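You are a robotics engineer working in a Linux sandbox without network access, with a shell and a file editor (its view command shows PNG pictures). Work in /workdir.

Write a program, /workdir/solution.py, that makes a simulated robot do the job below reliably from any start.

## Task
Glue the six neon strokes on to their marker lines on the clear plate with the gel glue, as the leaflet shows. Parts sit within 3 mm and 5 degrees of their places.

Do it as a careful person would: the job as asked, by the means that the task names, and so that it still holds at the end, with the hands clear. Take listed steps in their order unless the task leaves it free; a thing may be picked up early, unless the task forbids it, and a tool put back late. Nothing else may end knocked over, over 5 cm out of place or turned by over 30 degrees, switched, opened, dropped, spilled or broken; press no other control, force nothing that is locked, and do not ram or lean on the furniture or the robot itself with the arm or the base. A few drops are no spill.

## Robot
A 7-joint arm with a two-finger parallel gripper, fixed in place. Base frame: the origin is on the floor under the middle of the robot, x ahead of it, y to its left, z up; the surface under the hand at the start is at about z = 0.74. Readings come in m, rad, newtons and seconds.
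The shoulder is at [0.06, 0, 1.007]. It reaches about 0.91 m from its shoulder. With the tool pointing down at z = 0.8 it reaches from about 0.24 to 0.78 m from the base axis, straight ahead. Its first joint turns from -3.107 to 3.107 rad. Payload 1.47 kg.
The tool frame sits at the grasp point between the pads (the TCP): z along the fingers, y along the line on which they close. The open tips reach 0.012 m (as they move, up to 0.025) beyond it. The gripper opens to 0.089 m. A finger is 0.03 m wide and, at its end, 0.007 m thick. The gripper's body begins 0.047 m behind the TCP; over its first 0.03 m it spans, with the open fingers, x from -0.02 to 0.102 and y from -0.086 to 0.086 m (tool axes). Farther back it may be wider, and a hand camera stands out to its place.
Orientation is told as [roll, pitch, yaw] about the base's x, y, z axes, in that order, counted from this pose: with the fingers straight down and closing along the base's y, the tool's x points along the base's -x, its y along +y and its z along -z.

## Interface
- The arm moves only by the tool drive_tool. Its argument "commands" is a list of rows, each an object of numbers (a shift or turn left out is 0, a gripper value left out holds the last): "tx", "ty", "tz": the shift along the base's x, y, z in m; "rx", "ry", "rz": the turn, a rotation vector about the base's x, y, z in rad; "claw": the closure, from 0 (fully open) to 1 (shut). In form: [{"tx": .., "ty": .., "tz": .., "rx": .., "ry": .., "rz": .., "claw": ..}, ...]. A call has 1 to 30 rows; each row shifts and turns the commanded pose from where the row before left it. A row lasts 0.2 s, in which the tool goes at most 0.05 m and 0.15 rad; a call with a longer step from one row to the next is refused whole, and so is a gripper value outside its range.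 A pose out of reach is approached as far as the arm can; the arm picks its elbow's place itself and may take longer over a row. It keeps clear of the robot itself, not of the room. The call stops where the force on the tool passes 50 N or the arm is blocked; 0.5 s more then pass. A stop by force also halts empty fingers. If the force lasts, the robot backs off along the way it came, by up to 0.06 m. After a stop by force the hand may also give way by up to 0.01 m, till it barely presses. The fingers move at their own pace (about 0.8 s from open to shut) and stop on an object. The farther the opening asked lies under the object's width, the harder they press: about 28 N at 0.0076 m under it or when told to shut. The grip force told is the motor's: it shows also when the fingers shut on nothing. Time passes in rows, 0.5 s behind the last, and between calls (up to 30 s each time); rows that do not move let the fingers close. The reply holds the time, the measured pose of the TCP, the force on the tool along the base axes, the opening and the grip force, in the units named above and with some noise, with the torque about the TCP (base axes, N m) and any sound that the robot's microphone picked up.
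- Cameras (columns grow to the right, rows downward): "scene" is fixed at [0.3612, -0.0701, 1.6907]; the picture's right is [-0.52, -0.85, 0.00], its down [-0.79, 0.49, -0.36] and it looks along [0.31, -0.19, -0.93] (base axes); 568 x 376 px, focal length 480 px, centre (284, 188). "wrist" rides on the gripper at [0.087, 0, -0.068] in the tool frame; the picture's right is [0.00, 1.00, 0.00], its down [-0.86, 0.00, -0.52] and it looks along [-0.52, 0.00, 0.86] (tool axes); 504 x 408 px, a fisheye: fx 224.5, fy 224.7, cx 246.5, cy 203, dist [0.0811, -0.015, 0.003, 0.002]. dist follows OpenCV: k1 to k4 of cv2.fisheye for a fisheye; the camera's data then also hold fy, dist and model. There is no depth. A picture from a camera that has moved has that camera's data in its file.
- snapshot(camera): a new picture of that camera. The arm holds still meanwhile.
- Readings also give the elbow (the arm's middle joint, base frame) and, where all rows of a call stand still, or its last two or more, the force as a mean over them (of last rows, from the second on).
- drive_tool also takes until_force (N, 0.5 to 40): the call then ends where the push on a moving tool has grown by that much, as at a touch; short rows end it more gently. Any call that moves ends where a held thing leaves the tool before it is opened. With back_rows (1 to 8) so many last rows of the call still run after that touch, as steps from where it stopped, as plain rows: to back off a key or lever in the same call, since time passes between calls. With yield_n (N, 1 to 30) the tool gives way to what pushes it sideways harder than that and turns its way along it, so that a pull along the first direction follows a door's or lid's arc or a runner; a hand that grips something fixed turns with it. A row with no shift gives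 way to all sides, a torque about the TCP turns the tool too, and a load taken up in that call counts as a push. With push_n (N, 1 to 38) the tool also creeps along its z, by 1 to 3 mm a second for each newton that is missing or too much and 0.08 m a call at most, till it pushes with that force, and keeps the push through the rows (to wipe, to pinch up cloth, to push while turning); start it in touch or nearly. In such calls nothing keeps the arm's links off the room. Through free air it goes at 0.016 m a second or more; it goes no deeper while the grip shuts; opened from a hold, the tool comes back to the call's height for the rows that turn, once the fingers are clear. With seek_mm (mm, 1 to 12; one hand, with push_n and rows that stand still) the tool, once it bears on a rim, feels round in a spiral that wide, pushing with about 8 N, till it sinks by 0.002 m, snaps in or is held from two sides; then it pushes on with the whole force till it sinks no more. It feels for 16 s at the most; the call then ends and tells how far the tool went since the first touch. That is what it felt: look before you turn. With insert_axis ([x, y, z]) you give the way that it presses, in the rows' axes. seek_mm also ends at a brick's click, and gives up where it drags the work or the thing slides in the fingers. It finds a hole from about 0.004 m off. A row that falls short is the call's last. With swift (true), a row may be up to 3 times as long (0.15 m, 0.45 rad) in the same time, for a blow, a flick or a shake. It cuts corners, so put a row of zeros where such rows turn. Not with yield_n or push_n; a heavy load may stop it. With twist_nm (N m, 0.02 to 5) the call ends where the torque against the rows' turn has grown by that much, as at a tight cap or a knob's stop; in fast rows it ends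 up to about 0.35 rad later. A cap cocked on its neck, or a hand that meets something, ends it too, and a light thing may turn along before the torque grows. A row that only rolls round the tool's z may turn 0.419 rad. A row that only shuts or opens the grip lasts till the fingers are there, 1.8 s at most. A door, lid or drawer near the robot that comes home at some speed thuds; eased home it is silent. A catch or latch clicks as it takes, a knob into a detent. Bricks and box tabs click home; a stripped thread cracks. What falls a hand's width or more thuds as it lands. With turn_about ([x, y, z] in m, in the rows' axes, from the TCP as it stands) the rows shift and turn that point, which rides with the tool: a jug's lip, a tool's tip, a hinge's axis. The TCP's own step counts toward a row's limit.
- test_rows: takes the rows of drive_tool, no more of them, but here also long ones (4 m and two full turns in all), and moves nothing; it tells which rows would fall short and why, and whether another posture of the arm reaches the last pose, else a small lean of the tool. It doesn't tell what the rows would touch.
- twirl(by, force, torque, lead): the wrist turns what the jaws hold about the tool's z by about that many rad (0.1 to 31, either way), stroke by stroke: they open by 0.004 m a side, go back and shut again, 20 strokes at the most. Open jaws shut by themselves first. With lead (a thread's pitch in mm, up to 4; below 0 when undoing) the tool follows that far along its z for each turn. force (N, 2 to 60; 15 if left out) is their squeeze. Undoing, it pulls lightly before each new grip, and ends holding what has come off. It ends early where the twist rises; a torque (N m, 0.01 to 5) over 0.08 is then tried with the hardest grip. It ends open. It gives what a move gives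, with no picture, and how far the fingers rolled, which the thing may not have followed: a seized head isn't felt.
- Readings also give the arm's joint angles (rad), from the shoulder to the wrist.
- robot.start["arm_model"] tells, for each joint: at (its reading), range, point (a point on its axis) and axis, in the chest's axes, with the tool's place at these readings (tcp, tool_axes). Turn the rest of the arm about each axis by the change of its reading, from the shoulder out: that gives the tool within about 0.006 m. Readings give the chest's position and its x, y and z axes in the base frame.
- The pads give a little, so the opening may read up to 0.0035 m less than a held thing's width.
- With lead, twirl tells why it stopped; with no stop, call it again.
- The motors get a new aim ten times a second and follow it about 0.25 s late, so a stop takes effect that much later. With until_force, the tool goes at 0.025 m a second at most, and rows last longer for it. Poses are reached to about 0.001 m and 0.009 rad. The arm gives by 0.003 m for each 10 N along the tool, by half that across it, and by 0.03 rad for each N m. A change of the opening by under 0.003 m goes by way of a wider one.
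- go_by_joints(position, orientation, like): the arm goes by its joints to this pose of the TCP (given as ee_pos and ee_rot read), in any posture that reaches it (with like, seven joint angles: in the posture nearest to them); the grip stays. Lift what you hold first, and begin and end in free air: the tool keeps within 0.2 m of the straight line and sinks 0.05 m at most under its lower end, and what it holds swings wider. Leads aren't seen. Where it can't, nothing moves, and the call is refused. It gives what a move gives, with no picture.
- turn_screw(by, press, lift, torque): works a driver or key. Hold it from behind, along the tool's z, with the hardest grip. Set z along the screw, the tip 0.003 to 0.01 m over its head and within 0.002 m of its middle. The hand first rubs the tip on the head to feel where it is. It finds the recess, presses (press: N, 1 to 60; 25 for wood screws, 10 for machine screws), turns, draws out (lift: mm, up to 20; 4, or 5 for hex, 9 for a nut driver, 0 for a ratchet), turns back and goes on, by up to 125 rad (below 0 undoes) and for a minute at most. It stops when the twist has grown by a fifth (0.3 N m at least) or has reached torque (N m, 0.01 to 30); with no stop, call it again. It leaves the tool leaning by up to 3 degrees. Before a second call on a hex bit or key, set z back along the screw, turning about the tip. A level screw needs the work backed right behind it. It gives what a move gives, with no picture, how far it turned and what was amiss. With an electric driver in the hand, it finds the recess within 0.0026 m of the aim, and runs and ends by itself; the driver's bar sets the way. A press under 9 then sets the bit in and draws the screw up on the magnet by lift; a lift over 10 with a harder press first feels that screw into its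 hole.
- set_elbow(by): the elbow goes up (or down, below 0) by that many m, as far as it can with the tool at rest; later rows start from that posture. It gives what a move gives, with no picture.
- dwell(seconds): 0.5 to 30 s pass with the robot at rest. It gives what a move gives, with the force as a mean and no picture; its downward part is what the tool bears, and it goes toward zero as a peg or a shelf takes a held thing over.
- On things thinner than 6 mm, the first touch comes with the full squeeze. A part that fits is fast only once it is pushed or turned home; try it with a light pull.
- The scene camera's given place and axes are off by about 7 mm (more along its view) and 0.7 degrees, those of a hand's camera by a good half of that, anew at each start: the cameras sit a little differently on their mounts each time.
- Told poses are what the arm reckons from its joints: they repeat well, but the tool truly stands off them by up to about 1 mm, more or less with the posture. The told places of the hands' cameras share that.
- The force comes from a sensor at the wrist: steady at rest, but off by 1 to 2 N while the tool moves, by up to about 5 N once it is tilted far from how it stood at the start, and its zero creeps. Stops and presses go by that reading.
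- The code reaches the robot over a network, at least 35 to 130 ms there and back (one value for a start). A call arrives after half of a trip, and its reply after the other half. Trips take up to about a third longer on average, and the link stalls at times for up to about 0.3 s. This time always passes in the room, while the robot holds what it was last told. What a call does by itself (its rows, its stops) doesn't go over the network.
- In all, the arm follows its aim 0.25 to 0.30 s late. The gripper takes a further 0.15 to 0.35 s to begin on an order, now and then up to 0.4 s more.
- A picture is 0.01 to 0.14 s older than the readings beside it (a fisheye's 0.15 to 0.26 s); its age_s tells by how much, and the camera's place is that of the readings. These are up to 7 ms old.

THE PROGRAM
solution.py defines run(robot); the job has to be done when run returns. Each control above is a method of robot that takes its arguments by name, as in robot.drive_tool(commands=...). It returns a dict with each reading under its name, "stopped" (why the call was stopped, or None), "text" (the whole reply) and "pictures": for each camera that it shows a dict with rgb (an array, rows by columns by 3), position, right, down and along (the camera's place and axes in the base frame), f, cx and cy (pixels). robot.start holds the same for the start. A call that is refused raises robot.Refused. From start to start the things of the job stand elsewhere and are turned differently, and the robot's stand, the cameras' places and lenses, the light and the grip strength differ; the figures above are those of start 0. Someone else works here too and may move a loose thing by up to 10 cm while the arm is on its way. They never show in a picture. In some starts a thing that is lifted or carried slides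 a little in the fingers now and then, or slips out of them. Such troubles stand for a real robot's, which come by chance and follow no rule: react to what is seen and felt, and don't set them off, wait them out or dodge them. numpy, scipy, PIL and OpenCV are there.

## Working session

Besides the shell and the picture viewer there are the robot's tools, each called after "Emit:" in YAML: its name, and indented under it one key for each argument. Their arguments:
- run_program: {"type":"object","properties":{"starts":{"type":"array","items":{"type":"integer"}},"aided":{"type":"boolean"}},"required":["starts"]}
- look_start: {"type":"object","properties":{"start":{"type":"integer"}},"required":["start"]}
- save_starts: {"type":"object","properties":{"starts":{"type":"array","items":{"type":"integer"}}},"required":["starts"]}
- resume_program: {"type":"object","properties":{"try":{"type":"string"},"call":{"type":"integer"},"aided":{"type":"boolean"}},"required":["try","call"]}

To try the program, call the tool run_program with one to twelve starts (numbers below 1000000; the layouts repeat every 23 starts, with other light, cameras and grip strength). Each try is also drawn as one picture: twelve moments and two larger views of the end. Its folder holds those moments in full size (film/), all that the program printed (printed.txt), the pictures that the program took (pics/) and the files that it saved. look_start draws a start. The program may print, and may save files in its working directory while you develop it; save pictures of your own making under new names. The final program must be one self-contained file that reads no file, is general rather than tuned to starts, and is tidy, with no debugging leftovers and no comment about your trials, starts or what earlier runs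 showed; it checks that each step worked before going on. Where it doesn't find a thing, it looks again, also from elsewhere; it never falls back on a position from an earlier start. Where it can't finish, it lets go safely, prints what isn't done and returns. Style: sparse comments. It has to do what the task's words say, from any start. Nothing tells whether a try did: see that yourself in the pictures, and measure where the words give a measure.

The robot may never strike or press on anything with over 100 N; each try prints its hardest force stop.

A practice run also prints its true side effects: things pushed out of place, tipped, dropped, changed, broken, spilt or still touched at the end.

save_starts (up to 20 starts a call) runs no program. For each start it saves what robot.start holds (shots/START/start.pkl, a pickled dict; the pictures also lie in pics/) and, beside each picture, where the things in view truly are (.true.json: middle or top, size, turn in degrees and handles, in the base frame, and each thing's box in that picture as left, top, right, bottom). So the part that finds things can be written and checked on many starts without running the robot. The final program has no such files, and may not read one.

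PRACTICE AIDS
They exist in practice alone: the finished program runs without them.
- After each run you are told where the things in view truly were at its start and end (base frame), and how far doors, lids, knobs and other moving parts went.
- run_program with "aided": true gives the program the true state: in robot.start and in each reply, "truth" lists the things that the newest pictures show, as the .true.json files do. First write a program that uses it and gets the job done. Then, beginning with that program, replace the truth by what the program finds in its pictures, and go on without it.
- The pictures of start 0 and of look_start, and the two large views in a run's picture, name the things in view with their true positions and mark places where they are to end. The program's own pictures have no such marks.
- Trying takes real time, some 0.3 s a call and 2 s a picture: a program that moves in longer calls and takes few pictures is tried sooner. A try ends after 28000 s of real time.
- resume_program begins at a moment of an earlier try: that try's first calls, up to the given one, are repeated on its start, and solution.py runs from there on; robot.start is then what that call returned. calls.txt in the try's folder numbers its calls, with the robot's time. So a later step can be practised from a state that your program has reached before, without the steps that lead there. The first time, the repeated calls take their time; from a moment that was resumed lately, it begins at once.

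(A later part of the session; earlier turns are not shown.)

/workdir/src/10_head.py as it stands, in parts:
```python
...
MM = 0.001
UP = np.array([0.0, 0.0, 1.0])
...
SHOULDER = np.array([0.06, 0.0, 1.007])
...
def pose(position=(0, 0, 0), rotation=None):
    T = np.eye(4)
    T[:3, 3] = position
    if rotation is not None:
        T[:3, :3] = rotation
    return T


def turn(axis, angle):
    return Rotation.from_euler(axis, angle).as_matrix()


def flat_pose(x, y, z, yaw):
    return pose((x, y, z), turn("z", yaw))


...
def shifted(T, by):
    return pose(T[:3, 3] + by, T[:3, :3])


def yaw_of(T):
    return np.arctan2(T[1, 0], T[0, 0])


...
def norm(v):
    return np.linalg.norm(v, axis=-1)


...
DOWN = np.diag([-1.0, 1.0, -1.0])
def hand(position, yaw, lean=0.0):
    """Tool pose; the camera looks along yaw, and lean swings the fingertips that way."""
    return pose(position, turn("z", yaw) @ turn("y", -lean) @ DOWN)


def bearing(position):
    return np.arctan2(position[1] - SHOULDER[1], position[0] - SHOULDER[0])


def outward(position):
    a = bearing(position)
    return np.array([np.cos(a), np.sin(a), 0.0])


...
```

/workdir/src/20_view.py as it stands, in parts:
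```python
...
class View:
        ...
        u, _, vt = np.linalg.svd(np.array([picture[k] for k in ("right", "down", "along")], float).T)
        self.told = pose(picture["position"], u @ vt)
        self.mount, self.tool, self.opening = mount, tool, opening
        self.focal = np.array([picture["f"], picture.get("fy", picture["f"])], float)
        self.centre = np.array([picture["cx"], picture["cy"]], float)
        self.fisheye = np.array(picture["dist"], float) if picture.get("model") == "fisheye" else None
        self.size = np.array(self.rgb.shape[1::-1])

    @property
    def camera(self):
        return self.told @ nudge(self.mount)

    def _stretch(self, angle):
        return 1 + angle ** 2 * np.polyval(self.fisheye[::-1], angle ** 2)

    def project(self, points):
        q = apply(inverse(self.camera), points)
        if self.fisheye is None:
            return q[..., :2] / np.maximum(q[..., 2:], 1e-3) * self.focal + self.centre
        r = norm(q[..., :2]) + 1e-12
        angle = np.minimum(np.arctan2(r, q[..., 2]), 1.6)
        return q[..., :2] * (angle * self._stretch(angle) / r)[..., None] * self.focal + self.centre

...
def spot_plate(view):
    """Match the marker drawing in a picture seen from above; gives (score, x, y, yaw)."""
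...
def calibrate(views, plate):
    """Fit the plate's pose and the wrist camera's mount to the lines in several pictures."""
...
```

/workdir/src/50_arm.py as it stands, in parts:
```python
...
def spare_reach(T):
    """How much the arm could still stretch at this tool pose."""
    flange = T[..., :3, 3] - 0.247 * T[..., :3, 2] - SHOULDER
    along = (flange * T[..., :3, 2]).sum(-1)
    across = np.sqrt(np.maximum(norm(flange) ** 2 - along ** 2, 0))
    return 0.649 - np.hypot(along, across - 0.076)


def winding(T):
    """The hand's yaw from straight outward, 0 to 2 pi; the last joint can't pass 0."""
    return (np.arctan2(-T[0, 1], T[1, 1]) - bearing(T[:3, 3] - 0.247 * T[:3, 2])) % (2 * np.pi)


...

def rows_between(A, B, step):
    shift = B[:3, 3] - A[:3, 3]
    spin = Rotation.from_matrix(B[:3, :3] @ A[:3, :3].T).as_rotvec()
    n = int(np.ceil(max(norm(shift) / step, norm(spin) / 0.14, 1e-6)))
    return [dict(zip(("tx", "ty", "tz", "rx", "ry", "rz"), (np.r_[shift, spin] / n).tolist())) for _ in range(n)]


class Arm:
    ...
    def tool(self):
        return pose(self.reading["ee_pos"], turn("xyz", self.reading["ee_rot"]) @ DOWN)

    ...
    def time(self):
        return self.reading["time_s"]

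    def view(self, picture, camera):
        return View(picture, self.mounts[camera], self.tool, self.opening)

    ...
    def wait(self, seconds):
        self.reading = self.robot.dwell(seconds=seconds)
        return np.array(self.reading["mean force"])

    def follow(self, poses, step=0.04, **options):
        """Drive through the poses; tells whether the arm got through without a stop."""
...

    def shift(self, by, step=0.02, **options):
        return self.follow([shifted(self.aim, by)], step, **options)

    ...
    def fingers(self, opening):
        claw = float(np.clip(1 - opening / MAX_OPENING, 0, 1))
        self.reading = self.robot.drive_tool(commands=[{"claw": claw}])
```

```bash
cd /workdir; awk '$2>35 && $2<43' runs/010_start0/calls.txt; cat > dev/exp_bond4.py <<'E'
def run(robot):
    a=Arm(robot)
    f0=a.wait(0.5)
    while a.time<AT-3: a.wait(min(30,max(0.5,AT-3-a.time)))
    a.shift(-0.01*UP,0.002,until_force=2); print('placed',a.time,a.tool[:3,3])
    a.fingers(0.013); a.wait(WAIT); a.fingers(0); p0=a.tool[:3,3]; print(a.time,np.round(a.wait(0.5)-f0,2))
    for k in range(4):
        a.shift(0.001*UP); print('  pull',np.round((a.tool[:3,3]-p0)[2]*1000,2),np.round(a.wait(0.5)-f0,2))
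E
(cat src/10_head.py src/20_view.py src/50_arm.py dev/exp_bond4.py; echo "AT=42;WAIT=16") > solution.py
```

```text
22 35.4 s drive_tool
23 40.0 s drive_tool
24 41.7 s drive_tool
25 42.5 s drive_tool
```

Emit:
resume_program:
  try: "010_start0"
  call: 23
  aided: true

```text
start 0: the program ran to its end; ended at 72 s after 14 calls; force stops 0; side effects: cocktail stem is still touched; picture: runs/011_start0/film.png
truly, at the start (base frame, m): blue neon vee middle [0.751, -0.003, 0.748], turned -22.0 degrees; long blue neon stroke middle [0.555, -0.016, 0.748], turned 54.0 degrees; short green neon stroke middle [0.632, -0.115, 0.748], turned 154.0 degrees; long green neon stroke middle [0.518, -0.435, 0.748], turned 108.0 degrees; orange neon curl middle [0.709, -0.112, 0.748], turned -132.0 degrees; pink neon hook middle [0.55, -0.613, 0.748], turned 150.0 degrees; marked clear plate middle [0.62, -0.28, 0.745], turned -90.0 degrees; gel glue bottle middle [0.735, -0.475, 0.8], turned -90.0 degrees
truly, at the end (base frame, m): blue neon vee middle [0.751, -0.003, 0.748], turned -22.0 degrees; long blue neon stroke middle [0.555, -0.016, 0.748], turned 54.0 degrees; short green neon stroke middle [0.564, -0.28, 0.759], turned -90.0 degrees; long green neon stroke middle [0.518, -0.435, 0.748], turned 108.0 degrees; orange neon curl middle [0.709, -0.112, 0.748], turned -132.0 degrees; pink neon hook middle [0.55, -0.613, 0.748], turned 150.0 degrees; marked clear plate middle [0.62, -0.28, 0.749], turned -90.0 degrees; gel glue bottle middle [0.734, -0.475, 0.8], turned -90.0 degrees; cocktail sign leaflet middle [0.916, -0.281, 0.873], turned -90.0 degrees; scrap tray middle [0.695, 0.135, 0.752], turned -90.0 degrees
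placed 42.8 [ 0.5646 -0.2801  0.7758]
61.9 [-0.01  0.19 -0.05]
  pull 0.5 [0.03 0.08 0.09]
  pull 3.0 [-0.04  0.03 -2.21]
  pull 3.1 [-0.01  0.07 -2.09]
  pull 4.6 [-0.03  0.1  -2.13]
```

```bash
cd /workdir; sed -i 's/^AT=.*/AT=72;WAIT=16/' solution.py
```

```text
(no output)
```

Emit:
resume_program:
  try: "010_start0"
  call: 23
  aided: true

```text
start 0: the program ran to its end; ended at 100 s after 15 calls; force stops 0; side effects: cocktail stem is still touched; picture: runs/012_start0/film.png
truly, at the start (base frame, m): blue neon vee middle [0.751, -0.003, 0.748], turned -22.0 degrees; long blue neon stroke middle [0.555, -0.016, 0.748], turned 54.0 degrees; short green neon stroke middle [0.632, -0.115, 0.748], turned 154.0 degrees; long green neon stroke middle [0.518, -0.435, 0.748], turned 108.0 degrees; orange neon curl middle [0.709, -0.112, 0.748], turned -132.0 degrees; pink neon hook middle [0.55, -0.613, 0.748], turned 150.0 degrees; marked clear plate middle [0.62, -0.28, 0.745], turned -90.0 degrees; gel glue bottle middle [0.735, -0.475, 0.8], turned -90.0 degrees
truly, at the end (base frame, m): blue neon vee middle [0.751, -0.003, 0.748], turned -22.0 degrees; long blue neon stroke middle [0.555, -0.016, 0.748], turned 54.0 degrees; short green neon stroke middle [0.564, -0.28, 0.759], turned -90.0 degrees; long green neon stroke middle [0.518, -0.435, 0.748], turned 108.0 degrees; orange neon curl middle [0.709, -0.112, 0.748], turned -132.0 degrees; pink neon hook middle [0.55, -0.613, 0.748], turned 150.0 degrees; marked clear plate middle [0.62, -0.28, 0.749], turned -90.0 degrees; gel glue bottle middle [0.734, -0.475, 0.8], turned -90.0 degrees; cocktail sign leaflet middle [0.916, -0.281, 0.873], turned -90.0 degrees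; scrap tray middle [0.695, 0.135, 0.752], turned -90.0 degrees
placed 71.3 [ 0.5648 -0.2801  0.7756]
90.4 [0.06 0.16 0.2 ]
  pull 0.2 [0.01 0.08 0.17]
  pull 3.0 [ 0.17  0.23 -2.03]
  pull 4.0 [ 0.2   0.12 -1.94]
  pull 4.1 [ 0.13  0.15 -1.89]
```

```bash
cd /workdir
python3 - <<'E'
s=open('src/50_arm.py').read()
a=s.index('def winding'); b=s.index('def rows_between')
s=s[:a]+'''def to_polar(T):
    """Radius, bearing, height, tilt (two parts) and winding of a tool pose, about the first joint.

    The last joint can't wind through 0, where the camera points at the robot."""
    b = bearing(T[:3, 3])
    R = turn("z", -b) @ T[:3, :3] @ DOWN
    tilt = np.cross(UP, R[:, 2])
    tilt *= np.arccos(np.clip(R[2, 2], -1, 1)) / (norm(tilt) + 1e-12)
    winding = yaw_of(Rotation.from_rotvec(-tilt).as_matrix() @ R) % (2 * np.pi)
    return np.array([norm(T[:2, 3] - SHOULDER[:2]), b, T[2, 3], tilt[0], tilt[1], winding])


def from_polar(v):
    position = [SHOULDER[0] + v[0] * np.cos(v[1]), SHOULDER[1] + v[0] * np.sin(v[1]), v[2]]
    tilt = Rotation.from_rotvec([v[3], v[4], 0]).as_matrix()
    return pose(position, turn("z", v[1]) @ tilt @ turn("z", v[5]) @ DOWN)


def within_reach(T, spare=0.012):
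    for _ in range(60):
        if spare_reach(T) >= spare:
            break
        T = shifted(T, -4 * MM * outward(T[:3, 3]))
    return T


def sweep(start, end, height, pull):
    """Poses from one polar pose to another, raised to height and pulled towards the robot between."""
    span = np.abs(end - start)
    n = int(np.ceil(max(np.hypot(span[0], span[1] * max(start[0], end[0])) / 0.04,
                        (abs(end[5] + end[1] - start[5] - start[1]) + norm(span[3:5])) / 0.125, 1)))
    poses = []
    for share in np.linspace(0, 1, n + 1):
        v = start + share * (end - start)
        v[0] = max(min(v[0], max(start[0], end[0]) - pull), 0.33)
        v[2] = max(v[2], height)
        poses.append(within_reach(from_polar(v)))
    return poses


'''+s[b:]
s=s.replace('''    def view(self, picture''','''    @property
    def polar(self):
        v = to_polar(self.aim)
        v[5] += 2 * np.pi * np.round((np.pi - self.reading["joint angles"][6] - v[5]) / (2 * np.pi))
        return v

    def view(self, picture''')
open('src/50_arm.py','w').write(s)
E
cat > dev/exp_survey.py <<'E'
import pickle,time
def run(robot):
    a=Arm(robot); log=[]
    def look(cam,tag):
        r=robot.snapshot(camera=cam); log.append(dict(tag=tag,cam=cam,pic=r['pictures'][cam],tool=a.tool,opening=a.opening,truth=r.get('truth')))
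        return a.view(r['pictures'][cam],cam)
    def go(T):
        if not a.follow(sweep(a.polar,to_polar(T),0.9,0)+[T],0.049): print('FAIL',a.reading['stopped'],a.tool[:3,3],T[:3,3])
    t=time.process_time()
    sp=[spot_plate(a.view(robot.start['pictures'][c],c)) for c in ('scene','wrist')]
    print(np.round(sp,3),time.process_time()-t)
    _,x,y,yaw=max(sp); P=flat_pose(x,y,.747,yaw); c=P[:3,3]; b=bearing(c); o=outward(c)
    a.fingers(0.0888)
    V=[]
    for w,lean,back,h in [(0.4,0.35,0.03,0.12),(0.4,-0.2,-0.02,0.09),(2.0,0,-0.02,0.09),(3.3,0,-0.03,0.11),(4.6,0,-0.02,0.09)]:
        d=np.array([np.cos(b+w),np.sin(b+w),0]); go(within_reach(hand(c-back*d+h*UP,b+w,lean))); a.wait(0.5); V.append(look('wrist','cal'))
    t=time.process_time(); P,ok=calibrate(V,P); print(ok,np.round(P[:3,3],4),np.round(np.degrees(yaw_of(P)),2),np.round(a.mounts['wrist']*1000,1),time.process_time()-t)
    a.fingers(0.0)
    for side in (0.26,0,-0.26):
        p=P[:3,3]+[-0.02,side,0.24]; go(within_reach(hand(p,bearing(p)-0.3,0.0))); a.wait(0.5); look('wrist','over')
        if side: look('scene','over')
    pickle.dump(log,open('log.pkl','wb'))
E
cat src/10_head.py src/20_view.py src/50_arm.py dev/exp_survey.py > solution.py
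```

```text
(no output)
```

Emit:
run_program:
  starts: [1,4]
  aided: true

```text
start 1: the program ran to its end; ended at 39 s after 28 calls; force stops 0; side effects: none; picture: runs/013_start1/film.png
truly, at the start (base frame, m): blue neon vee middle [0.734, 0.098, 0.748], turned 23.0 degrees; long blue neon stroke middle [0.884, -0.039, 0.748], turned -104.0 degrees; short green neon stroke middle [0.557, -0.001, 0.748], turned 132.0 degrees; long green neon stroke middle [0.54, -0.266, 0.748], turned 64.0 degrees; orange neon curl middle [0.706, 0.216, 0.748], turned -75.0 degrees; pink neon hook middle [0.707, -0.296, 0.748], turned -122.0 degrees; marked clear plate middle [0.72, -0.13, 0.745], turned -90.0 degrees; gel glue bottle middle [0.835, -0.325, 0.8], turned -90.0 degrees
truly, at the end (base frame, m): blue neon vee middle [0.734, 0.098, 0.748], turned 23.0 degrees; long blue neon stroke middle [0.884, -0.039, 0.748], turned -104.0 degrees; short green neon stroke middle [0.557, -0.001, 0.748], turned 132.0 degrees; long green neon stroke middle [0.54, -0.266, 0.748], turned 64.0 degrees; orange neon curl middle [0.706, 0.216, 0.748], turned -75.0 degrees; pink neon hook middle [0.707, -0.296, 0.748], turned -122.0 degrees; gel glue bottle middle [0.835, -0.325, 0.8], turned -90.0 degrees; marked clear plate middle [0.72, -0.13, 0.745], turned -90.0 degrees
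[[ 0.94   0.724 -0.136  4.73 ]
 [ 0.798  0.72  -0.128  4.712]] 0.5014272900000001
True [ 0.7197 -0.1293  0.7459] -89.96 [-0.6  0.6  5.9 -1.  -1.3 -2.6] 0.12397318000000002

start 4: the program ran to its end; ended at 37 s after 28 calls; force stops 0; side effects: none; picture: runs/013_start4/film.png
truly, at the start (base frame, m): blue neon vee middle [0.64, 0.157, 0.748], turned -96.0 degrees; long blue neon stroke middle [0.408, 0.112, 0.748], turned -98.0 degrees; short green neon stroke middle [0.431, -0.224, 0.748], turned 68.0 degrees; long green neon stroke middle [0.405, -0.057, 0.748], turned 64.0 degrees; orange neon curl middle [0.723, 0.171, 0.748], turned -25.0 degrees; pink neon hook middle [0.736, -0.055, 0.748], turned 91.0 degrees; marked clear plate middle [0.57, -0.08, 0.745], turned -90.0 degrees; gel glue bottle middle [0.685, -0.275, 0.8], turned -90.0 degrees
truly, at the end (base frame, m): blue neon vee middle [0.64, 0.157, 0.748], turned -96.0 degrees; long blue neon stroke middle [0.408, 0.112, 0.748], turned -98.0 degrees; short green neon stroke middle [0.431, -0.224, 0.748], turned 68.0 degrees; long green neon stroke middle [0.405, -0.057, 0.748], turned 64.0 degrees; orange neon curl middle [0.723, 0.171, 0.748], turned -25.0 degrees; pink neon hook middle [0.736, -0.055, 0.748], turned 91.0 degrees; gel glue bottle middle [0.685, -0.275, 0.8], turned -90.0 degrees; marked clear plate middle [0.57, -0.08, 0.745], turned -90.0 degrees; cocktail sign leaflet middle [0.869, -0.08, 0.873], turned -90.0 degrees; green neon reel middle [0.845, -0.525, 0.758], turned -84.0 degrees
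[[ 0.706  0.572 -0.08   4.712]
 [ 0.937  0.566 -0.078  4.712]] 0.49875053999999996
True [ 0.5686 -0.0793  0.7457] -89.61 [-3.1 -1.4 -3.9 -9.7  5.7 -3.1] 0.1162430499999999
FAIL None [ 0.5559 -0.3036  0.986 ] [ 0.54862524 -0.33933184  0.98572843]
```

```bash
cd /workdir; cat > dev/exp_post.py <<'E'
def run(robot):
    a=Arm(robot)
    np.set_printoptions(precision=2,suppress=True)
    def go(v):
        T=from_polar(np.array(v,float)); t=a.time
        ps=sweep(a.polar,to_polar(T),0.0,0)+[T]
        rows=[r for A,B in zip([a.aim]+ps,ps) for r in rows_between(A,B,0.049)]
        tr=robot.test_rows(commands=rows[:30])
        ok=a.follow(ps,0.049); print(v,ok,a.reading['joint angles'],len(rows),round(a.time-t,1),'' if ok else tr)
        return tr
    print(go([.55,0,.9,0,0,3]))
    for v in [[.55,0,.9,0,0,5.9],[.55,.5,.9,0,0,5.9],[.55,-.6,.9,0,0,5.9],[.55,.6,.9,0,0,5.9],[.7,-.6,.8,0,0,5.9],[.55,0,.9,0,0,3],[.55,0,.9,0,0,0.35],[.55,.6,.9,0,0,0.35],[.55,-.6,.9,0,0,0.35],[.3,-.6,.8,0,0,0.35],[.3,.6,.8,0,0,0.35],[.6,0,.85,0,-.5,0.35],[.6,0,.85,.3,0,0.35],[.6,0,.85,-.3,0,0.35],[.6,0,.85,0,0,0.35]]:
        go(v)
    t=a.time; T=from_polar([.55,.3,.9,0,0,4]); r=robot.go_by_joints(position=T[:3,3].tolist(),orientation=Rotation.from_matrix(T[:3,:3]@DOWN).as_euler('xyz').tolist(),like=[.3,.3,0,1.7,0,1,np.pi-4]); print(r['joint angles'],r['time_s']-t,r['ee_pos'],T[:3,3])
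E
cat src/10_head.py src/20_view.py src/50_arm.py dev/exp_post.py > solution.py
```

```text
(no output)
```

Emit:
run_program:
  starts: [4]
  aided: true

```text
start 4: the program ran to its end; ended at 65 s after 33 calls; force stops 0; side effects: none; picture: runs/014_start4/film.png
truly, at the start (base frame, m): blue neon vee middle [0.64, 0.157, 0.748], turned -96.0 degrees; long blue neon stroke middle [0.408, 0.112, 0.748], turned -98.0 degrees; short green neon stroke middle [0.431, -0.224, 0.748], turned 68.0 degrees; long green neon stroke middle [0.405, -0.057, 0.748], turned 64.0 degrees; orange neon curl middle [0.723, 0.171, 0.748], turned -25.0 degrees; pink neon hook middle [0.736, -0.055, 0.748], turned 91.0 degrees; marked clear plate middle [0.57, -0.08, 0.745], turned -90.0 degrees; gel glue bottle middle [0.685, -0.275, 0.8], turned -90.0 degrees
truly, at the end (base frame, m): blue neon vee middle [0.64, 0.157, 0.748], turned -96.0 degrees; long blue neon stroke middle [0.408, 0.112, 0.748], turned -98.0 degrees; short green neon stroke middle [0.431, -0.224, 0.748], turned 68.0 degrees; long green neon stroke middle [0.405, -0.057, 0.748], turned 64.0 degrees; orange neon curl middle [0.723, 0.171, 0.748], turned -25.0 degrees; pink neon hook middle [0.736, -0.055, 0.748], turned 91.0 degrees; scrap tray middle [0.645, 0.335, 0.752], turned -90.0 degrees; new module middle [0.52, 0.375, 0.749], turned -84.0 degrees; marked clear plate middle [0.57, -0.08, 0.745], turned -90.0 degrees; cocktail sign leaflet middle [0.869, -0.08, 0.873], turned -90.0 degrees; arrow sign board middle [0.57, 0.565, 0.763], turned -90.0 degrees
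on stroke', 'centre': [0.408, 0.112, 0.748], 'size': [0.124, 0.008, 0.016], 'yaw': -98.0, 'tilt': 0, 'foot_top_z': [0.74, 0.756]}, {'name': 'short green neon stroke', 'centre': [0.431, -0.224, 0.748], 'size': [0.008, 0.034, 0.016], 'yaw': 68.0, 'tilt': 0, 'foot_top_z': [0.74, 0.756]}, {'name': 'long green neon stroke', 'centre': [0.405, -0.057, 0.748], 'size': [0.072, 0.008, 0.016], 'yaw': 64.0, 'tilt': 0, 'foot_top_z': [0.74, 0.756]}, {'name': 'orange neon curl', 'centre': [0.723, 0.171, 0.748], 'size': [0.05, 0.035, 0.016], 'yaw': -25.0, 'tilt': 0, 'foot_top_z': [0.74, 0.756]}, {'name': 'pink neon hook', 'centre': [0.736, -0.055, 0.748], 'size': [0.058, 0.04, 0.016], 'yaw': 91.0, 'tilt': 0, 'foot_top_z': [0.74, 0.756]}, {'name': 'new module', 'centre': [0.52, 0.375, 0.749], 'size': [0.024, 0.046, 0.019], 'yaw': -84.0, 'tilt': 0, 'foot_top_z': [0.74, 0.759]}, {'name': 'scrap tray', 'centre': [0.645, 0.335, 0.752], 'size': [0.11, 0.09, 0.024], 'yaw': -90.0, 'tilt': 0, 'foot_top_z': [0.74, 0.764]}, {'name': 'arrow sign board', 'centre': [0.57, 0.565, 0.763], 'size': [0.24, 0.132, 0.047], 'yaw': -90.0, 'tilt': 0, 'foot_top_z': [0.74, 0.787]}, {'name': 'arrow sign leaflet', 'centre': [0.868, 0.52, 0.873], 'size': [0.42, 0.193, 0.265], 'yaw': -90.0, 'tilt': 0, 'foot_top_z': [0.74, 1.005]}, {'name': 'marked clear plate', 'centre': [0.57, -0.08, 0.745], 'size': [0.2, 0.21, 0.004], 'yaw': -90.0, 'tilt': 0, 'foot_top_z': [0.743, 0.747]}], 'pictures': {}}
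[0.55, 0, 0.9, 0, 0, 3] True [-2.1, -0.874, 1.749, 1.761, 0.901, 1.307, -0.421] 23 5.2 
[0.55, 0, 0.9, 0, 0, 0.35] True [-2.089, -1.183, 1.515, 1.724, 1.176, 1.562, 2.115] 24 5.5 
[0.55, 0.6, 0.9, 0, 0, 0.35] True [-1.489, -1.208, 1.497, 1.723, 1.194, 1.583, 2.107] 11 2.8 
[0.55, -0.6, 0.9, 0, 0, 0.35] True [-2.691, -1.171, 1.525, 1.723, 1.168, 1.552, 2.114] 19 4.4 
[0.3, -0.6, 0.8, 0, 0, 0.35] True [-1.937, -1.29, 1.421, 2.724, 1.319, 1.372, 1.876] 9 2.4 
[0.3, 0.6, 0.8, 0, 0, 0.35] True [-0.585, -0.7, 1.328, 2.77, 0.974, 0.85, 2.094] 12 4.0 
[0.6, 0, 0.85, 0, -0.5, 0.35] True [-2.087, -0.742, 2.023, 2.033, 1.339, 0.552, 1.89] 14 3.6 
[0.6, 0, 0.85, 0.3, 0, 0.35] True [-2.529, -0.862, 2.119, 1.536, 1.03, 1.356, 2.159] 7 2.0 
[0.6, 0, 0.85, -0.3, 0, 0.35] True [-2.19, -1.054, 1.902, 1.567, 0.733, 1.169, 2.442] 7 2.0 
[0.6, 0, 0.85, 0, 0, 0.35] True [-2.335, -0.929, 1.997, 1.567, 0.88, 1.234, 2.297] 5 1.6 
[0.213, 0.332, 0.098, 1.813, -0.038, 1.0, -0.827] 4.700000000000003 [0.5855, 0.1628, 0.9004] [0.59 0.16 0.9 ]
```

```bash
cd /workdir; cut -c1-420 runs/014_start4/printed.txt | head -8
```

```text
[0.55, 0, 0.9, 0, 0, 3] True [-2.342, -0.501, 2.201, 1.799, 0.461, 1.073, -0.166] 26 5.8 
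{'stopped': None, 'text': 'every row is in reach', 'every row is in reach': '', 'truth': [{'name': 'blue neon vee', 'centre': [0.64, 0.157, 0.748], 'size': [0.122, 0.06, 0.016], 'yaw': -96.0, 'tilt': 0, 'foot_top_z': [0.74, 0.756]}, {'name': 'long blue neon stroke', 'centre': [0.408, 0.112, 0.748], 'size': [0.124, 0.008, 0.016], 'yaw': -98.0, 'tilt': 0, 'foot_top_z': [0.74, 0.756]}, {'name': 'short green neon stroke'
[0.55, 0, 0.9, 0, 0, 5.9] True [-2.641, -0.38, 2.573, 1.808, 0.236, 1.023, -2.916] 26 5.8 
[0.55, 0.5, 0.9, 0, 0, 5.9] True [-2.264, -0.356, 2.717, 1.81, 0.168, 1.012, -2.869] 9 2.5 
[0.55, -0.6, 0.9, 0, 0, 5.9] True [-3.005, -0.463, 2.286, 1.805, 0.396, 1.054, -3.019] 18 4.2 
[0.55, 0.6, 0.9, 0, 0, 5.9] True [-2.189, -0.351, 2.742, 1.815, 0.162, 1.007, -2.869] 19 4.6 
[0.7, -0.6, 0.8, 0, 0, 5.9] False [-3.06, -1.011, 2.361, 1.173, 0.686, 1.211, -3.06] 24 4.4 {'stopped': None, 'text': 'would fall short: row 19, 20, 21, 22, 23 (row 19: joint 1, 7 at its end (1 is at the shoulder); short by 0.009 m and 0.0 rad; another posture of the arm reaches the last pose)', 'would fall short': 'row 19, 20, 21, 22, 23 (row 19: joint 1, 7 at its end (1 is at the shoulder); short by 0.009 m and 0.0
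[0.55, 0, 0.9, 0, 0, 3] True [-2.1, -0.874, 1.749, 1.761, 0.901, 1.307, -0.421] 23 5.2 
```

```bash
cd /workdir; python3 - <<'E'
import pickle
for s in range(23):
    d=pickle.load(open(f'shots/{s}/start.pkl','rb')); print(s,d['joint angles'],d['elbow'])
E
sed -n 9,11p runs/014_start4/printed.txt | cut -c1-200
```

```text
0 [-0.494, 0.019, -0.019, 1.934, 0.0, 1.189, 2.627] [0.1109, -0.0278, 1.2991]
1 [-0.546, 0.03, -0.033, 1.943, 0.0, 1.169, 2.562] [0.1111, -0.0329, 1.2981]
2 [-1.817, -0.784, 1.105, 2.105, 0.684, 1.485, 2.204] [0.1521, 0.1732, 1.2311]
3 [1.621, -0.74, -1.066, 2.073, -0.634, 1.499, -2.396] [0.115, -0.1761, 1.2401]
4 [-1.651, -0.801, 1.035, 1.963, 0.667, 1.644, 2.41] [0.1199, 0.187, 1.2297]
5 [0.66, 0.026, 0.045, 1.728, -0.002, 1.388, -2.436] [0.106, 0.0389, 1.2991]
6 [-0.764, -0.192, 0.19, 2.021, 0.035, 1.311, 2.553] [0.0631, 0.0111, 1.304]
7 [0.525, 0.031, 0.105, 1.918, -0.003, 1.192, -2.512] [0.1099, 0.0351, 1.298]
8 [0.89, -0.187, 0.023, 1.967, 0.003, 1.36, -2.229] [0.0569, -0.001, 1.3052]
9 [1.482, -0.665, -1.164, 1.845, -0.602, 1.593, -2.744] [0.0928, -0.1681, 1.2501]
10 [1.709, -0.41, -1.108, 1.904, -0.368, 1.438, -2.454] [0.12, -0.0879, 1.285]
11 [-0.644, 0.024, -0.063, 1.754, 0.002, 1.363, 2.433] [0.1061, -0.038, 1.299]
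12 [1.562, -0.757, -1.058, 2.051, -0.642, 1.532, -2.463] [0.104, -0.1831, 1.238]
13 [0.983, -0.552, -0.471, 2.428, -0.257, 1.223, -2.48] [0.0169, -0.1081, 1.281]
14 [0.93, -0.335, -0.768, 2.218, -0.25, 1.18, -2.848] [0.053, -0.0711, 1.296]
15 [-1.744, -0.757, 1.047, 1.997, 0.637, 1.585, 2.306] [0.136, 0.172, 1.2379]
16 [0.663, 0.033, 0.04, 1.881, 0.0, 1.227, -2.438] [0.108, 0.04, 1.2979]
17 [-0.846, -0.089, -0.038, 2.089, -0.002, 1.141, 2.257] [0.076, -0.0209, 1.303]
18 [-0.588, -0.106, 0.017, 1.925, 0.002, 1.321, 2.569] [0.0781, -0.0108, 1.3042]
19 [1.461, -0.717, -0.974, 2.044, -0.574, 1.555, -2.51] [0.0849, -0.1742, 1.2471]
20 [1.403, -0.864, -1.021, 2.211, -0.709, 1.501, -2.492] [0.0699, -0.2088, 1.2182]
21 [-1.785, -0.878, 1.147, 2.161, 0.782, 1.48, 2.218] [0.152, 0.1972, 1.2111]
22 [-1.66, -0.859, 1.101, 2.107, 0.742, 1.532, 2.356] [0.125, 0.202, 1.216]
[0.55, 0, 0.9, 0, 0, 0.35] True [-2.089, -1.183, 1.515, 1.724, 1.176, 1.562, 2.115] 24 5.5 
[0.55, 0.6, 0.9, 0, 0, 0.35] True [-1.489, -1.208, 1.497, 1.723, 1.194, 1.583, 2.107] 11 2.8 
[0.55, -0.6, 0.9, 0, 0, 0.35] True [-2.691, -1.171, 1.525, 1.723, 1.168, 1.552, 2.114] 19 4.4 
```

```bash
cd /workdir
python3 - <<'E'
s=open('src/50_arm.py').read()
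s=s.replace('''    def shift(self''','''    def refold(self, T):
        """Go by the joints into the plain posture, elbow up."""
        v = to_polar(T)
        self.reading = self.robot.go_by_joints(
            position=T[:3, 3].tolist(), like=[v[1], 0.2, 0.0, 1.8, 0.0, 1.1, np.pi - v[5]],
            orientation=Rotation.from_matrix(T[:3, :3] @ DOWN).as_euler("xyz").tolist())
        self.aim = self.tool

    def can_follow(self, poses):
        picks = [self.aim] + poses[::-1][::len(poses) // 30 + 1][::-1]
        rows = [rows_between(A, B, 9.0, 9.0)[0] for A, B in zip(picks, picks[1:])]
        return "fall short" not in self.robot.test_rows(commands=rows)["text"]

    def shift(self''').replace('def rows_between(A, B, step):','def rows_between(A, B, step, angle=0.14):').replace('norm(spin) / 0.14','norm(spin) / angle')
open('src/50_arm.py','w').write(s)
s=open('dev/exp_survey.py').read()
s=s.replace("    a.fingers(0.0888)\n","    a.refold(from_polar([0.45,b,1.0,0,0,0.4])); print(a.reading['joint angles'])\n")
s=s.replace("    pickle.dump","    print(a.reading['joint angles'])\n    pickle.dump").replace("print(np.round(sp,3),time.process_time()-t)","print(np.round([s[0] for s in sp],2))")
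open('dev/exp_survey.py','w').write(s)
E
cat src/10_head.py src/20_view.py src/50_arm.py dev/exp_survey.py > solution.py; echo "
_run=run
def run(robot):
    import io,contextlib
    b=io.StringIO()
    with contextlib.redirect_stdout(b): _run(robot)
    open('out.txt','w').write(b.getvalue())
" >> solution.py
```

```text
(no output)
```

Emit:
run_program:
  starts: [0,1,2,3,4,5,6,7,8,9,10,11]
  aided: true

```text
start 0: the program ran to its end; ended at 41 s after 28 calls; force stops 0; side effects: none; picture: runs/015_start0/film.png
truly, at the start (base frame, m): blue neon vee middle [0.751, -0.003, 0.748], turned -22.0 degrees; long blue neon stroke middle [0.555, -0.016, 0.748], turned 54.0 degrees; short green neon stroke middle [0.632, -0.115, 0.748], turned 154.0 degrees; long green neon stroke middle [0.518, -0.435, 0.748], turned 108.0 degrees; orange neon curl middle [0.709, -0.112, 0.748], turned -132.0 degrees; pink neon hook middle [0.55, -0.613, 0.748], turned 150.0 degrees; marked clear plate middle [0.62, -0.28, 0.745], turned -90.0 degrees; gel glue bottle middle [0.735, -0.475, 0.8], turned -90.0 degrees
truly, at the end (base frame, m): blue neon vee middle [0.751, -0.003, 0.748], turned -22.0 degrees; long blue neon stroke middle [0.555, -0.016, 0.748], turned 54.0 degrees; short green neon stroke middle [0.632, -0.115, 0.748], turned 154.0 degrees; long green neon stroke middle [0.518, -0.435, 0.748], turned 108.0 degrees; orange neon curl middle [0.709, -0.112, 0.748], turned -132.0 degrees; pink neon hook middle [0.55, -0.613, 0.748], turned 150.0 degrees; gel glue bottle middle [0.735, -0.475, 0.8], turned -90.0 degrees; marked clear plate middle [0.62, -0.28, 0.745], turned -90.0 degrees

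start 1: the program ran to its end; ended at 42 s after 28 calls; force stops 0; side effects: none; picture: runs/015_start1/film.png
truly, at the start (base frame, m): blue neon vee middle [0.734, 0.098, 0.748], turned 23.0 degrees; long blue neon stroke middle [0.884, -0.039, 0.748], turned -104.0 degrees; short green neon stroke middle [0.557, -0.001, 0.748], turned 132.0 degrees; long green neon stroke middle [0.54, -0.266, 0.748], turned 64.0 degrees; orange neon curl middle [0.706, 0.216, 0.748], turned -75.0 degrees; pink neon hook middle [0.707, -0.296, 0.748], turned -122.0 degrees; marked clear plate middle [0.72, -0.13, 0.745], turned -90.0 degrees; gel glue bottle middle [0.835, -0.325, 0.8], turned -90.0 degrees
truly, at the end (base frame, m): blue neon vee middle [0.734, 0.098, 0.748], turned 23.0 degrees; long blue neon stroke middle [0.884, -0.039, 0.748], turned -104.0 degrees; short green neon stroke middle [0.557, -0.001, 0.748], turned 132.0 degrees; long green neon stroke middle [0.54, -0.266, 0.748], turned 64.0 degrees; orange neon curl middle [0.706, 0.216, 0.748], turned -75.0 degrees; pink neon hook middle [0.707, -0.296, 0.748], turned -122.0 degrees; gel glue bottle middle [0.835, -0.325, 0.8], turned -90.0 degrees; marked clear plate middle [0.72, -0.13, 0.745], turned -90.0 degrees

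start 2: the program ran to its end; ended at 39 s after 28 calls; force stops 0; side effects: none; picture: runs/015_start2/film.png
truly, at the start (base frame, m): blue neon vee middle [0.683, 0.091, 0.748], turned 148.0 degrees; long blue neon stroke middle [0.464, 0.025, 0.748], turned -80.0 degrees; short green neon stroke middle [0.465, -0.401, 0.748], turned -41.0 degrees; long green neon stroke middle [0.713, -0.223, 0.748], turned 76.0 degrees; orange neon curl middle [0.705, -0.02, 0.748], turned 92.0 degrees; pink neon hook middle [0.608, -0.427, 0.748], turned 27.0 degrees; marked clear plate middle [0.57, -0.18, 0.745], turned -90.0 degrees; gel glue bottle middle [0.685, -0.375, 0.8], turned -90.0 degrees
truly, at the end (base frame, m): blue neon vee middle [0.683, 0.091, 0.748], turned 148.0 degrees; long blue neon stroke middle [0.464, 0.025, 0.748], turned -80.0 degrees; short green neon stroke middle [0.465, -0.401, 0.748], turned -41.0 degrees; long green neon stroke middle [0.713, -0.223, 0.748], turned 76.0 degrees; orange neon curl middle [0.705, -0.02, 0.748], turned 92.0 degrees; pink neon hook middle [0.608, -0.427, 0.748], turned 27.0 degrees; gel glue bottle middle [0.685, -0.375, 0.8], turned -90.0 degrees; marked clear plate middle [0.57, -0.18, 0.745], turned -90.0 degrees; cocktail sign leaflet middle [0.86, -0.204, 0.873], turned -88.0 degrees; green neon reel middle [0.845, -0.625, 0.758], turned -84.0 degrees

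start 3: the program ran to its end; ended at 44 s after 28 calls; force stops 0; side effects: none; picture: runs/015_start3/film.png
truly, at the start (base frame, m): blue neon vee middle [0.534, 0.034, 0.748], turned -55.0 degrees; long blue neon stroke middle [0.374, -0.029, 0.748], turned 79.0 degrees; short green neon stroke middle [0.544, -0.068, 0.748], turned -152.0 degrees; long green neon stroke middle [0.633, -0.464, 0.748], turned -75.0 degrees; orange neon curl middle [0.684, 0.013, 0.748], turned -63.0 degrees; pink neon hook middle [0.553, -0.497, 0.748], turned -34.0 degrees; new module middle [0.52, 0.225, 0.749], turned -84.0 degrees; scrap tray middle [0.645, 0.185, 0.752], turned -90.0 degrees; marked clear plate middle [0.57, -0.23, 0.745], turned -90.0 degrees
truly, at the end (base frame, m): blue neon vee middle [0.534, 0.034, 0.748], turned -55.0 degrees; long blue neon stroke middle [0.374, -0.029, 0.748], turned 79.0 degrees; short green neon stroke middle [0.544, -0.068, 0.748], turned -152.0 degrees; long green neon stroke middle [0.633, -0.464, 0.748], turned -75.0 degrees; orange neon curl middle [0.684, 0.013, 0.748], turned -63.0 degrees; pink neon hook middle [0.553, -0.497, 0.748], turned -34.0 degrees; gel glue bottle middle [0.685, -0.425, 0.8], turned -90.0 degrees; marked clear plate middle [0.57, -0.23, 0.745], turned -90.0 degrees; cocktail sign leaflet middle [0.839, -0.258, 0.873], turned -88.0 degrees; green neon reel middle [0.845, -0.675, 0.758], turned -84.0 degrees

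start 4: the program ran to its end; ended at 39 s after 28 calls; force stops 0; side effects: none; picture: runs/015_start4/film.png
truly, at the start (base frame, m): blue neon vee middle [0.64, 0.157, 0.748], turned -96.0 degrees; long blue neon stroke middle [0.408, 0.112, 0.748], turned -98.0 degrees; short green neon stroke middle [0.431, -0.224, 0.748], turned 68.0 degrees; long green neon stroke middle [0.405, -0.057, 0.748], turned 64.0 degrees; orange neon curl middle [0.723, 0.171, 0.748], turned -25.0 degrees; pink neon hook middle [0.736, -0.055, 0.748], turned 91.0 degrees; marked clear plate middle [0.57, -0.08, 0.745], turned -90.0 degrees; gel glue bottle middle [0.685, -0.275, 0.8], turned -90.0 degrees
truly, at the end (base frame, m): blue neon vee middle [0.64, 0.157, 0.748], turned -96.0 degrees; long blue neon stroke middle [0.408, 0.112, 0.748], turned -98.0 degrees; short green neon stroke middle [0.431, -0.224, 0.748], turned 68.0 degrees; long green neon stroke middle [0.405, -0.057, 0.748], turned 64.0 degrees; orange neon curl middle [0.723, 0.171, 0.748], turned -25.0 degrees; pink neon hook middle [0.736, -0.055, 0.748], turned 91.0 degrees; gel glue bottle middle [0.685, -0.275, 0.8], turned -90.0 degrees; marked clear plate middle [0.57, -0.08, 0.745], turned -90.0 degrees; green neon reel middle [0.845, -0.525, 0.758], turned -84.0 degrees; cocktail sign leaflet middle [0.869, -0.08, 0.873], turned -90.0 degrees

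start 5: the program ran to its end; ended at 45 s after 28 calls; force stops 0; side effects: none; picture: runs/015_start5/film.png
truly, at the start (base frame, m): blue neon vee middle [0.626, 0.016, 0.748], turned 84.0 degrees; long blue neon stroke middle [0.37, -0.082, 0.748], turned -3.0 degrees; short green neon stroke middle [0.425, -0.178, 0.748], turned -116.0 degrees; long green neon stroke middle [0.708, -0.503, 0.748], turned -8.0 degrees; orange neon curl middle [0.701, 0.046, 0.748], turned -98.0 degrees; pink neon hook middle [0.416, -0.393, 0.748], turned 85.0 degrees; new module middle [0.57, 0.275, 0.749], turned -84.0 degrees; arrow sign board middle [0.62, 0.465, 0.763], turned -90.0 degrees; scrap tray middle [0.695, 0.235, 0.752], turned -90.0 degrees
truly, at the end (base frame, m): blue neon vee middle [0.626, 0.016, 0.748], turned 84.0 degrees; long blue neon stroke middle [0.37, -0.082, 0.748], turned -3.0 degrees; short green neon stroke middle [0.425, -0.178, 0.748], turned -116.0 degrees; long green neon stroke middle [0.708, -0.503, 0.748], turned -8.0 degrees; orange neon curl middle [0.701, 0.046, 0.748], turned -98.0 degrees; pink neon hook middle [0.416, -0.393, 0.748], turned 85.0 degrees; gel glue bottle middle [0.735, -0.375, 0.8], turned -90.0 degrees; marked clear plate middle [0.62, -0.18, 0.745], turned -90.0 degrees; cocktail sign leaflet middle [0.893, -0.289, 0.873], turned -95.0 degrees

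start 6: the program ran to its end; ended at 39 s after 28 calls; force stops 0; side effects: none; picture: runs/015_start6/film.png
truly, at the start (base frame, m): blue neon vee middle [0.601, 0.115, 0.748], turned 159.0 degrees; long blue neon stroke middle [0.341, 0.055, 0.748], turned 152.0 degrees; short green neon stroke middle [0.405, -0.174, 0.748], turned 122.0 degrees; long green neon stroke middle [0.69, -0.403, 0.748], turned -24.0 degrees; orange neon curl middle [0.404, 0.194, 0.748], turned -62.0 degrees; pink neon hook middle [0.421, -0.258, 0.748], turned -96.0 degrees; gel glue bottle middle [0.685, -0.275, 0.8], turned -90.0 degrees; marked clear plate middle [0.57, -0.08, 0.745], turned -90.0 degrees
truly, at the end (base frame, m): blue neon vee middle [0.601, 0.115, 0.748], turned 159.0 degrees; long blue neon stroke middle [0.341, 0.055, 0.748], turned 152.0 degrees; short green neon stroke middle [0.405, -0.174, 0.748], turned 122.0 degrees; long green neon stroke middle [0.69, -0.403, 0.748], turned -24.0 degrees; orange neon curl middle [0.404, 0.194, 0.748], turned -62.0 degrees; pink neon hook middle [0.421, -0.258, 0.748], turned -96.0 degrees; gel glue bottle middle [0.685, -0.275, 0.8], turned -90.0 degrees; marked clear plate middle [0.57, -0.08, 0.745], turned -90.0 degrees; green neon reel middle [0.845, -0.525, 0.758], turned -84.0 degrees; cocktail sign leaflet middle [0.843, -0.07, 0.873], turned -96.0 degrees

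start 7: the program ran to its end; ended at 43 s after 28 calls; force stops 0; side effects: none; picture: runs/015_start7/film.png
truly, at the start (base frame, m): blue neon vee middle [0.645, 0.041, 0.748], turned 128.0 degrees; long blue neon stroke middle [0.46, -0.025, 0.748], turned 33.0 degrees; short green neon stroke middle [0.576, -0.073, 0.748], turned -49.0 degrees; long green neon stroke middle [0.512, -0.513, 0.748], turned -102.0 degrees; orange neon curl middle [0.416, 0.061, 0.748], turned -95.0 degrees; pink neon hook middle [0.387, -0.198, 0.748], turned 9.0 degrees; new module middle [0.52, 0.225, 0.749], turned -84.0 degrees; arrow sign board middle [0.57, 0.415, 0.763], turned -90.0 degrees; scrap tray middle [0.645, 0.185, 0.752], turned -90.0 degrees; grey hood middle [0.585, 0.605, 0.754], turned -86.0 degrees
truly, at the end (base frame, m): blue neon vee middle [0.645, 0.041, 0.748], turned 128.0 degrees; long blue neon stroke middle [0.46, -0.025, 0.748], turned 33.0 degrees; short green neon stroke middle [0.576, -0.073, 0.748], turned -49.0 degrees; long green neon stroke middle [0.512, -0.513, 0.748], turned -102.0 degrees; orange neon curl middle [0.416, 0.061, 0.748], turned -95.0 degrees; pink neon hook middle [0.387, -0.198, 0.748], turned 9.0 degrees; gel glue bottle middle [0.685, -0.425, 0.8], turned -90.0 degrees; marked clear plate middle [0.57, -0.23, 0.745], turned -90.0 degrees; green neon reel middle [0.845, -0.675, 0.758], turned -84.0 degrees

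start 8: the program ran to its end; ended at 45 s after 28 calls; force stops 0; side effects: none; picture: runs/015_start8/film.png
truly, at the start (base frame, m): blue neon vee middle [0.623, 0.117, 0.748], turned 107.0 degrees; long blue neon stroke middle [0.507, 0.149, 0.748], turned 120.0 degrees; short green neon stroke middle [0.696, 0.02, 0.748], turned 118.0 degrees; long green neon stroke middle [0.61, -0.318, 0.748], turned 130.0 degrees; orange neon curl middle [0.775, 0.124, 0.748], turned 85.0 degrees; pink neon hook middle [0.526, -0.319, 0.748], turned -35.0 degrees; new module middle [0.57, 0.325, 0.749], turned -84.0 degrees
truly, at the end (base frame, m): blue neon vee middle [0.623, 0.117, 0.748], turned 107.0 degrees; short green neon stroke middle [0.696, 0.02, 0.748], turned 118.0 degrees; long green neon stroke middle [0.61, -0.318, 0.748], turned 130.0 degrees; orange neon curl middle [0.775, 0.124, 0.748], turned 85.0 degrees; pink neon hook middle [0.526, -0.319, 0.748], turned -35.0 degrees; gel glue bottle middle [0.735, -0.325, 0.8], turned -90.0 degrees; marked clear plate middle [0.62, -0.13, 0.745], turned -90.0 degrees; cocktail sign leaflet middle [0.912, -0.206, 0.873], turned -88.0 degrees; green neon reel middle [0.895, -0.575, 0.758], turned -84.0 degrees

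start 9: the program ran to its end; ended at 43 s after 28 calls; force stops 0; side effects: none; picture: runs/015_start9/film.png
truly, at the start (base frame, m): blue neon vee middle [0.563, 0.334, 0.748], turned 89.0 degrees; long blue neon stroke middle [0.399, 0.377, 0.748], turned 7.0 degrees; short green neon stroke middle [0.724, -0.066, 0.748], turned 67.0 degrees; long green neon stroke middle [0.599, -0.184, 0.748], turned 43.0 degrees; orange neon curl middle [0.38, 0.223, 0.748], turned 33.0 degrees; pink neon hook middle [0.428, -0.171, 0.748], turned -81.0 degrees; gel glue bottle middle [0.685, -0.125, 0.8], turned -90.0 degrees; marked clear plate middle [0.57, 0.07, 0.745], turned -90.0 degrees
truly, at the end (base frame, m): blue neon vee middle [0.563, 0.334, 0.748], turned 89.0 degrees; long blue neon stroke middle [0.399, 0.377, 0.748], turned 7.0 degrees; short green neon stroke middle [0.724, -0.066, 0.748], turned 67.0 degrees; long green neon stroke middle [0.599, -0.184, 0.748], turned 43.0 degrees; orange neon curl middle [0.38, 0.223, 0.748], turned 33.0 degrees; pink neon hook middle [0.428, -0.171, 0.748], turned -81.0 degrees; gel glue bottle middle [0.685, -0.125, 0.8], turned -90.0 degrees; marked clear plate middle [0.57, 0.07, 0.745], turned -90.0 degrees; green neon reel middle [0.845, -0.375, 0.758], turned -84.0 degrees; cocktail sign leaflet middle [0.869, 0.07, 0.873], turned -90.0 degrees

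start 10: the program ran to its end; ended at 43 s after 28 calls; force stops 0; side effects: none; picture: runs/015_start10/film.png
truly, at the start (base frame, m): blue neon vee middle [0.494, 0.079, 0.748], turned 55.0 degrees; long blue neon stroke middle [0.392, -0.088, 0.748], turned -56.0 degrees; short green neon stroke middle [0.391, -0.333, 0.748], turned -38.0 degrees; long green neon stroke middle [0.533, -0.513, 0.748], turned -11.0 degrees; orange neon curl middle [0.64, 0.051, 0.748], turned -131.0 degrees; pink neon hook middle [0.581, -0.388, 0.748], turned 47.0 degrees; new module middle [0.52, 0.275, 0.749], turned -84.0 degrees; scrap tray middle [0.645, 0.235, 0.752], turned -90.0 degrees
truly, at the end (base frame, m): blue neon vee middle [0.494, 0.079, 0.748], turned 55.0 degrees; long blue neon stroke middle [0.392, -0.088, 0.748], turned -56.0 degrees; short green neon stroke middle [0.391, -0.333, 0.748], turned -38.0 degrees; long green neon stroke middle [0.533, -0.513, 0.748], turned -11.0 degrees; orange neon curl middle [0.64, 0.051, 0.748], turned -131.0 degrees; pink neon hook middle [0.581, -0.388, 0.748], turned 47.0 degrees; gel glue bottle middle [0.685, -0.375, 0.8], turned -90.0 degrees; marked clear plate middle [0.57, -0.18, 0.745], turned -90.0 degrees; cocktail sign leaflet middle [0.825, -0.191, 0.873], turned -87.0 degrees; green neon reel middle [0.845, -0.625, 0.758], turned -84.0 degrees

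start 11: the program ran to its end; ended at 39 s after 28 calls; force stops 0; side effects: none; picture: runs/015_start11/film.png
truly, at the start (base frame, m): blue neon vee middle [0.623, 0.076, 0.748], turned 177.0 degrees; long blue neon stroke middle [0.391, -0.084, 0.748], turned 133.0 degrees; short green neon stroke middle [0.565, -0.36, 0.748], turned 75.0 degrees; long green neon stroke middle [0.462, -0.282, 0.748], turned 33.0 degrees; orange neon curl middle [0.751, 0.152, 0.748], turned 84.0 degrees; pink neon hook middle [0.654, -0.275, 0.748], turned -178.0 degrees; gel glue bottle middle [0.735, -0.325, 0.8], turned -90.0 degrees; marked clear plate middle [0.62, -0.13, 0.745], turned -90.0 degrees
truly, at the end (base frame, m): blue neon vee middle [0.623, 0.076, 0.748], turned 177.0 degrees; long blue neon stroke middle [0.391, -0.084, 0.748], turned 133.0 degrees; short green neon stroke middle [0.565, -0.36, 0.748], turned 75.0 degrees; long green neon stroke middle [0.462, -0.282, 0.748], turned 33.0 degrees; orange neon curl middle [0.751, 0.152, 0.748], turned 84.0 degrees; pink neon hook middle [0.654, -0.275, 0.748], turned -178.0 degrees; gel glue bottle middle [0.735, -0.325, 0.8], turned -90.0 degrees; marked clear plate middle [0.62, -0.13, 0.745], turned -90.0 degrees; cocktail sign leaflet middle [0.873, -0.212, 0.873], turned -89.0 degrees; green neon reel middle [0.895, -0.575, 0.758], turned -84.0 degrees
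```

```bash
cd /workdir
for s in $(seq 0 11); do echo -n "$s "; grep -v '^\[[-0-9.]*,' runs/015_start$s/out.txt | tr '\n' ' '; echo; done
python3 - <<'E'
import pickle,numpy as np,cv2
ims=[]
for s in (2,10):
    L=pickle.load(open(f'runs/015_start{s}/log.pkl','rb'))
    ims.append(np.hstack([l['pic']['rgb'][::-1,::-1] for l in L if l['cam']=='wrist' and l['tag']=='over']))
cv2.imwrite('/tmp/a.png',np.vstack(ims)[...,::-1])
E
```

```text
0 [0.72 0.94] True [ 0.6197 -0.2806  0.7465] -90.37 [ 1.7  1.1  5.8  3.2 -6.3 10. ] 0.1340283000000001 
1 [0.94 0.8 ] True [ 0.7197 -0.1292  0.7456] -90.12 [-0.4  0.6  6.2 -0.8 -2.6 -0.4] 0.12648406 
2 [0.69 0.94] True [ 0.5702 -0.1793  0.745 ] -89.35 [  3.3  -0.2   1.8  -5.9   3.2 -13. ] 0.11358533999999998 
3 [0.95 0.95] False [ 0.5738 -0.2313  0.7463] -90.94 [ 1.2  0.7  5.4  5.2 -3.3 -1.5] 0.12606178 
4 [0.71 0.94] True [ 0.5687 -0.0792  0.7455] -89.53 [ -3.4  -1.7  -3.6 -10.6   7.5  -3.8] 0.12605073999999994 
5 [0.93 0.93] False [ 0.63   -0.1745  0.7762] -89.15 [  6.8  15.9 -10.8   7.6 -19.5 -10.5] 0.16684891999999996 
6 [0.95 0.95] True [ 0.569  -0.0787  0.745 ] -89.93 [ 1.5 -4.3 -3.1 -5.7 -1.9 -1.1] 0.12013989000000003 
7 [0.96 0.92] True [ 0.5712 -0.2302  0.7456] -90.3 [-2.1 -1.3  0.8 -1.1  3.3  5. ] 0.12245781999999994 
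8 [0.92 0.9 ] True [ 0.6189 -0.1304  0.7455] -90.08 [ 0.6  2.3  4.9 -4.5 -1.3  4.5] 0.15813580999999988 
9 [0.87 0.96] True [0.5703 0.069  0.7458] -89.85 [-0.4 -0.8 -3.5  1.3 -1.8 -7.8] 0.1233497400000001 
10 [0.96 0.95] True [ 0.571  -0.1809  0.7459] -90.59 [ 4.4  2.5  5.9 -4.2 -5.1 13.8] 0.14880174000000002 
11 [0.96 0.89] True [ 0.619  -0.1305  0.7453] -90.07 [ 4.6  1.3  7.4 -7.1  0.8 -1.9] 0.1303628 
```

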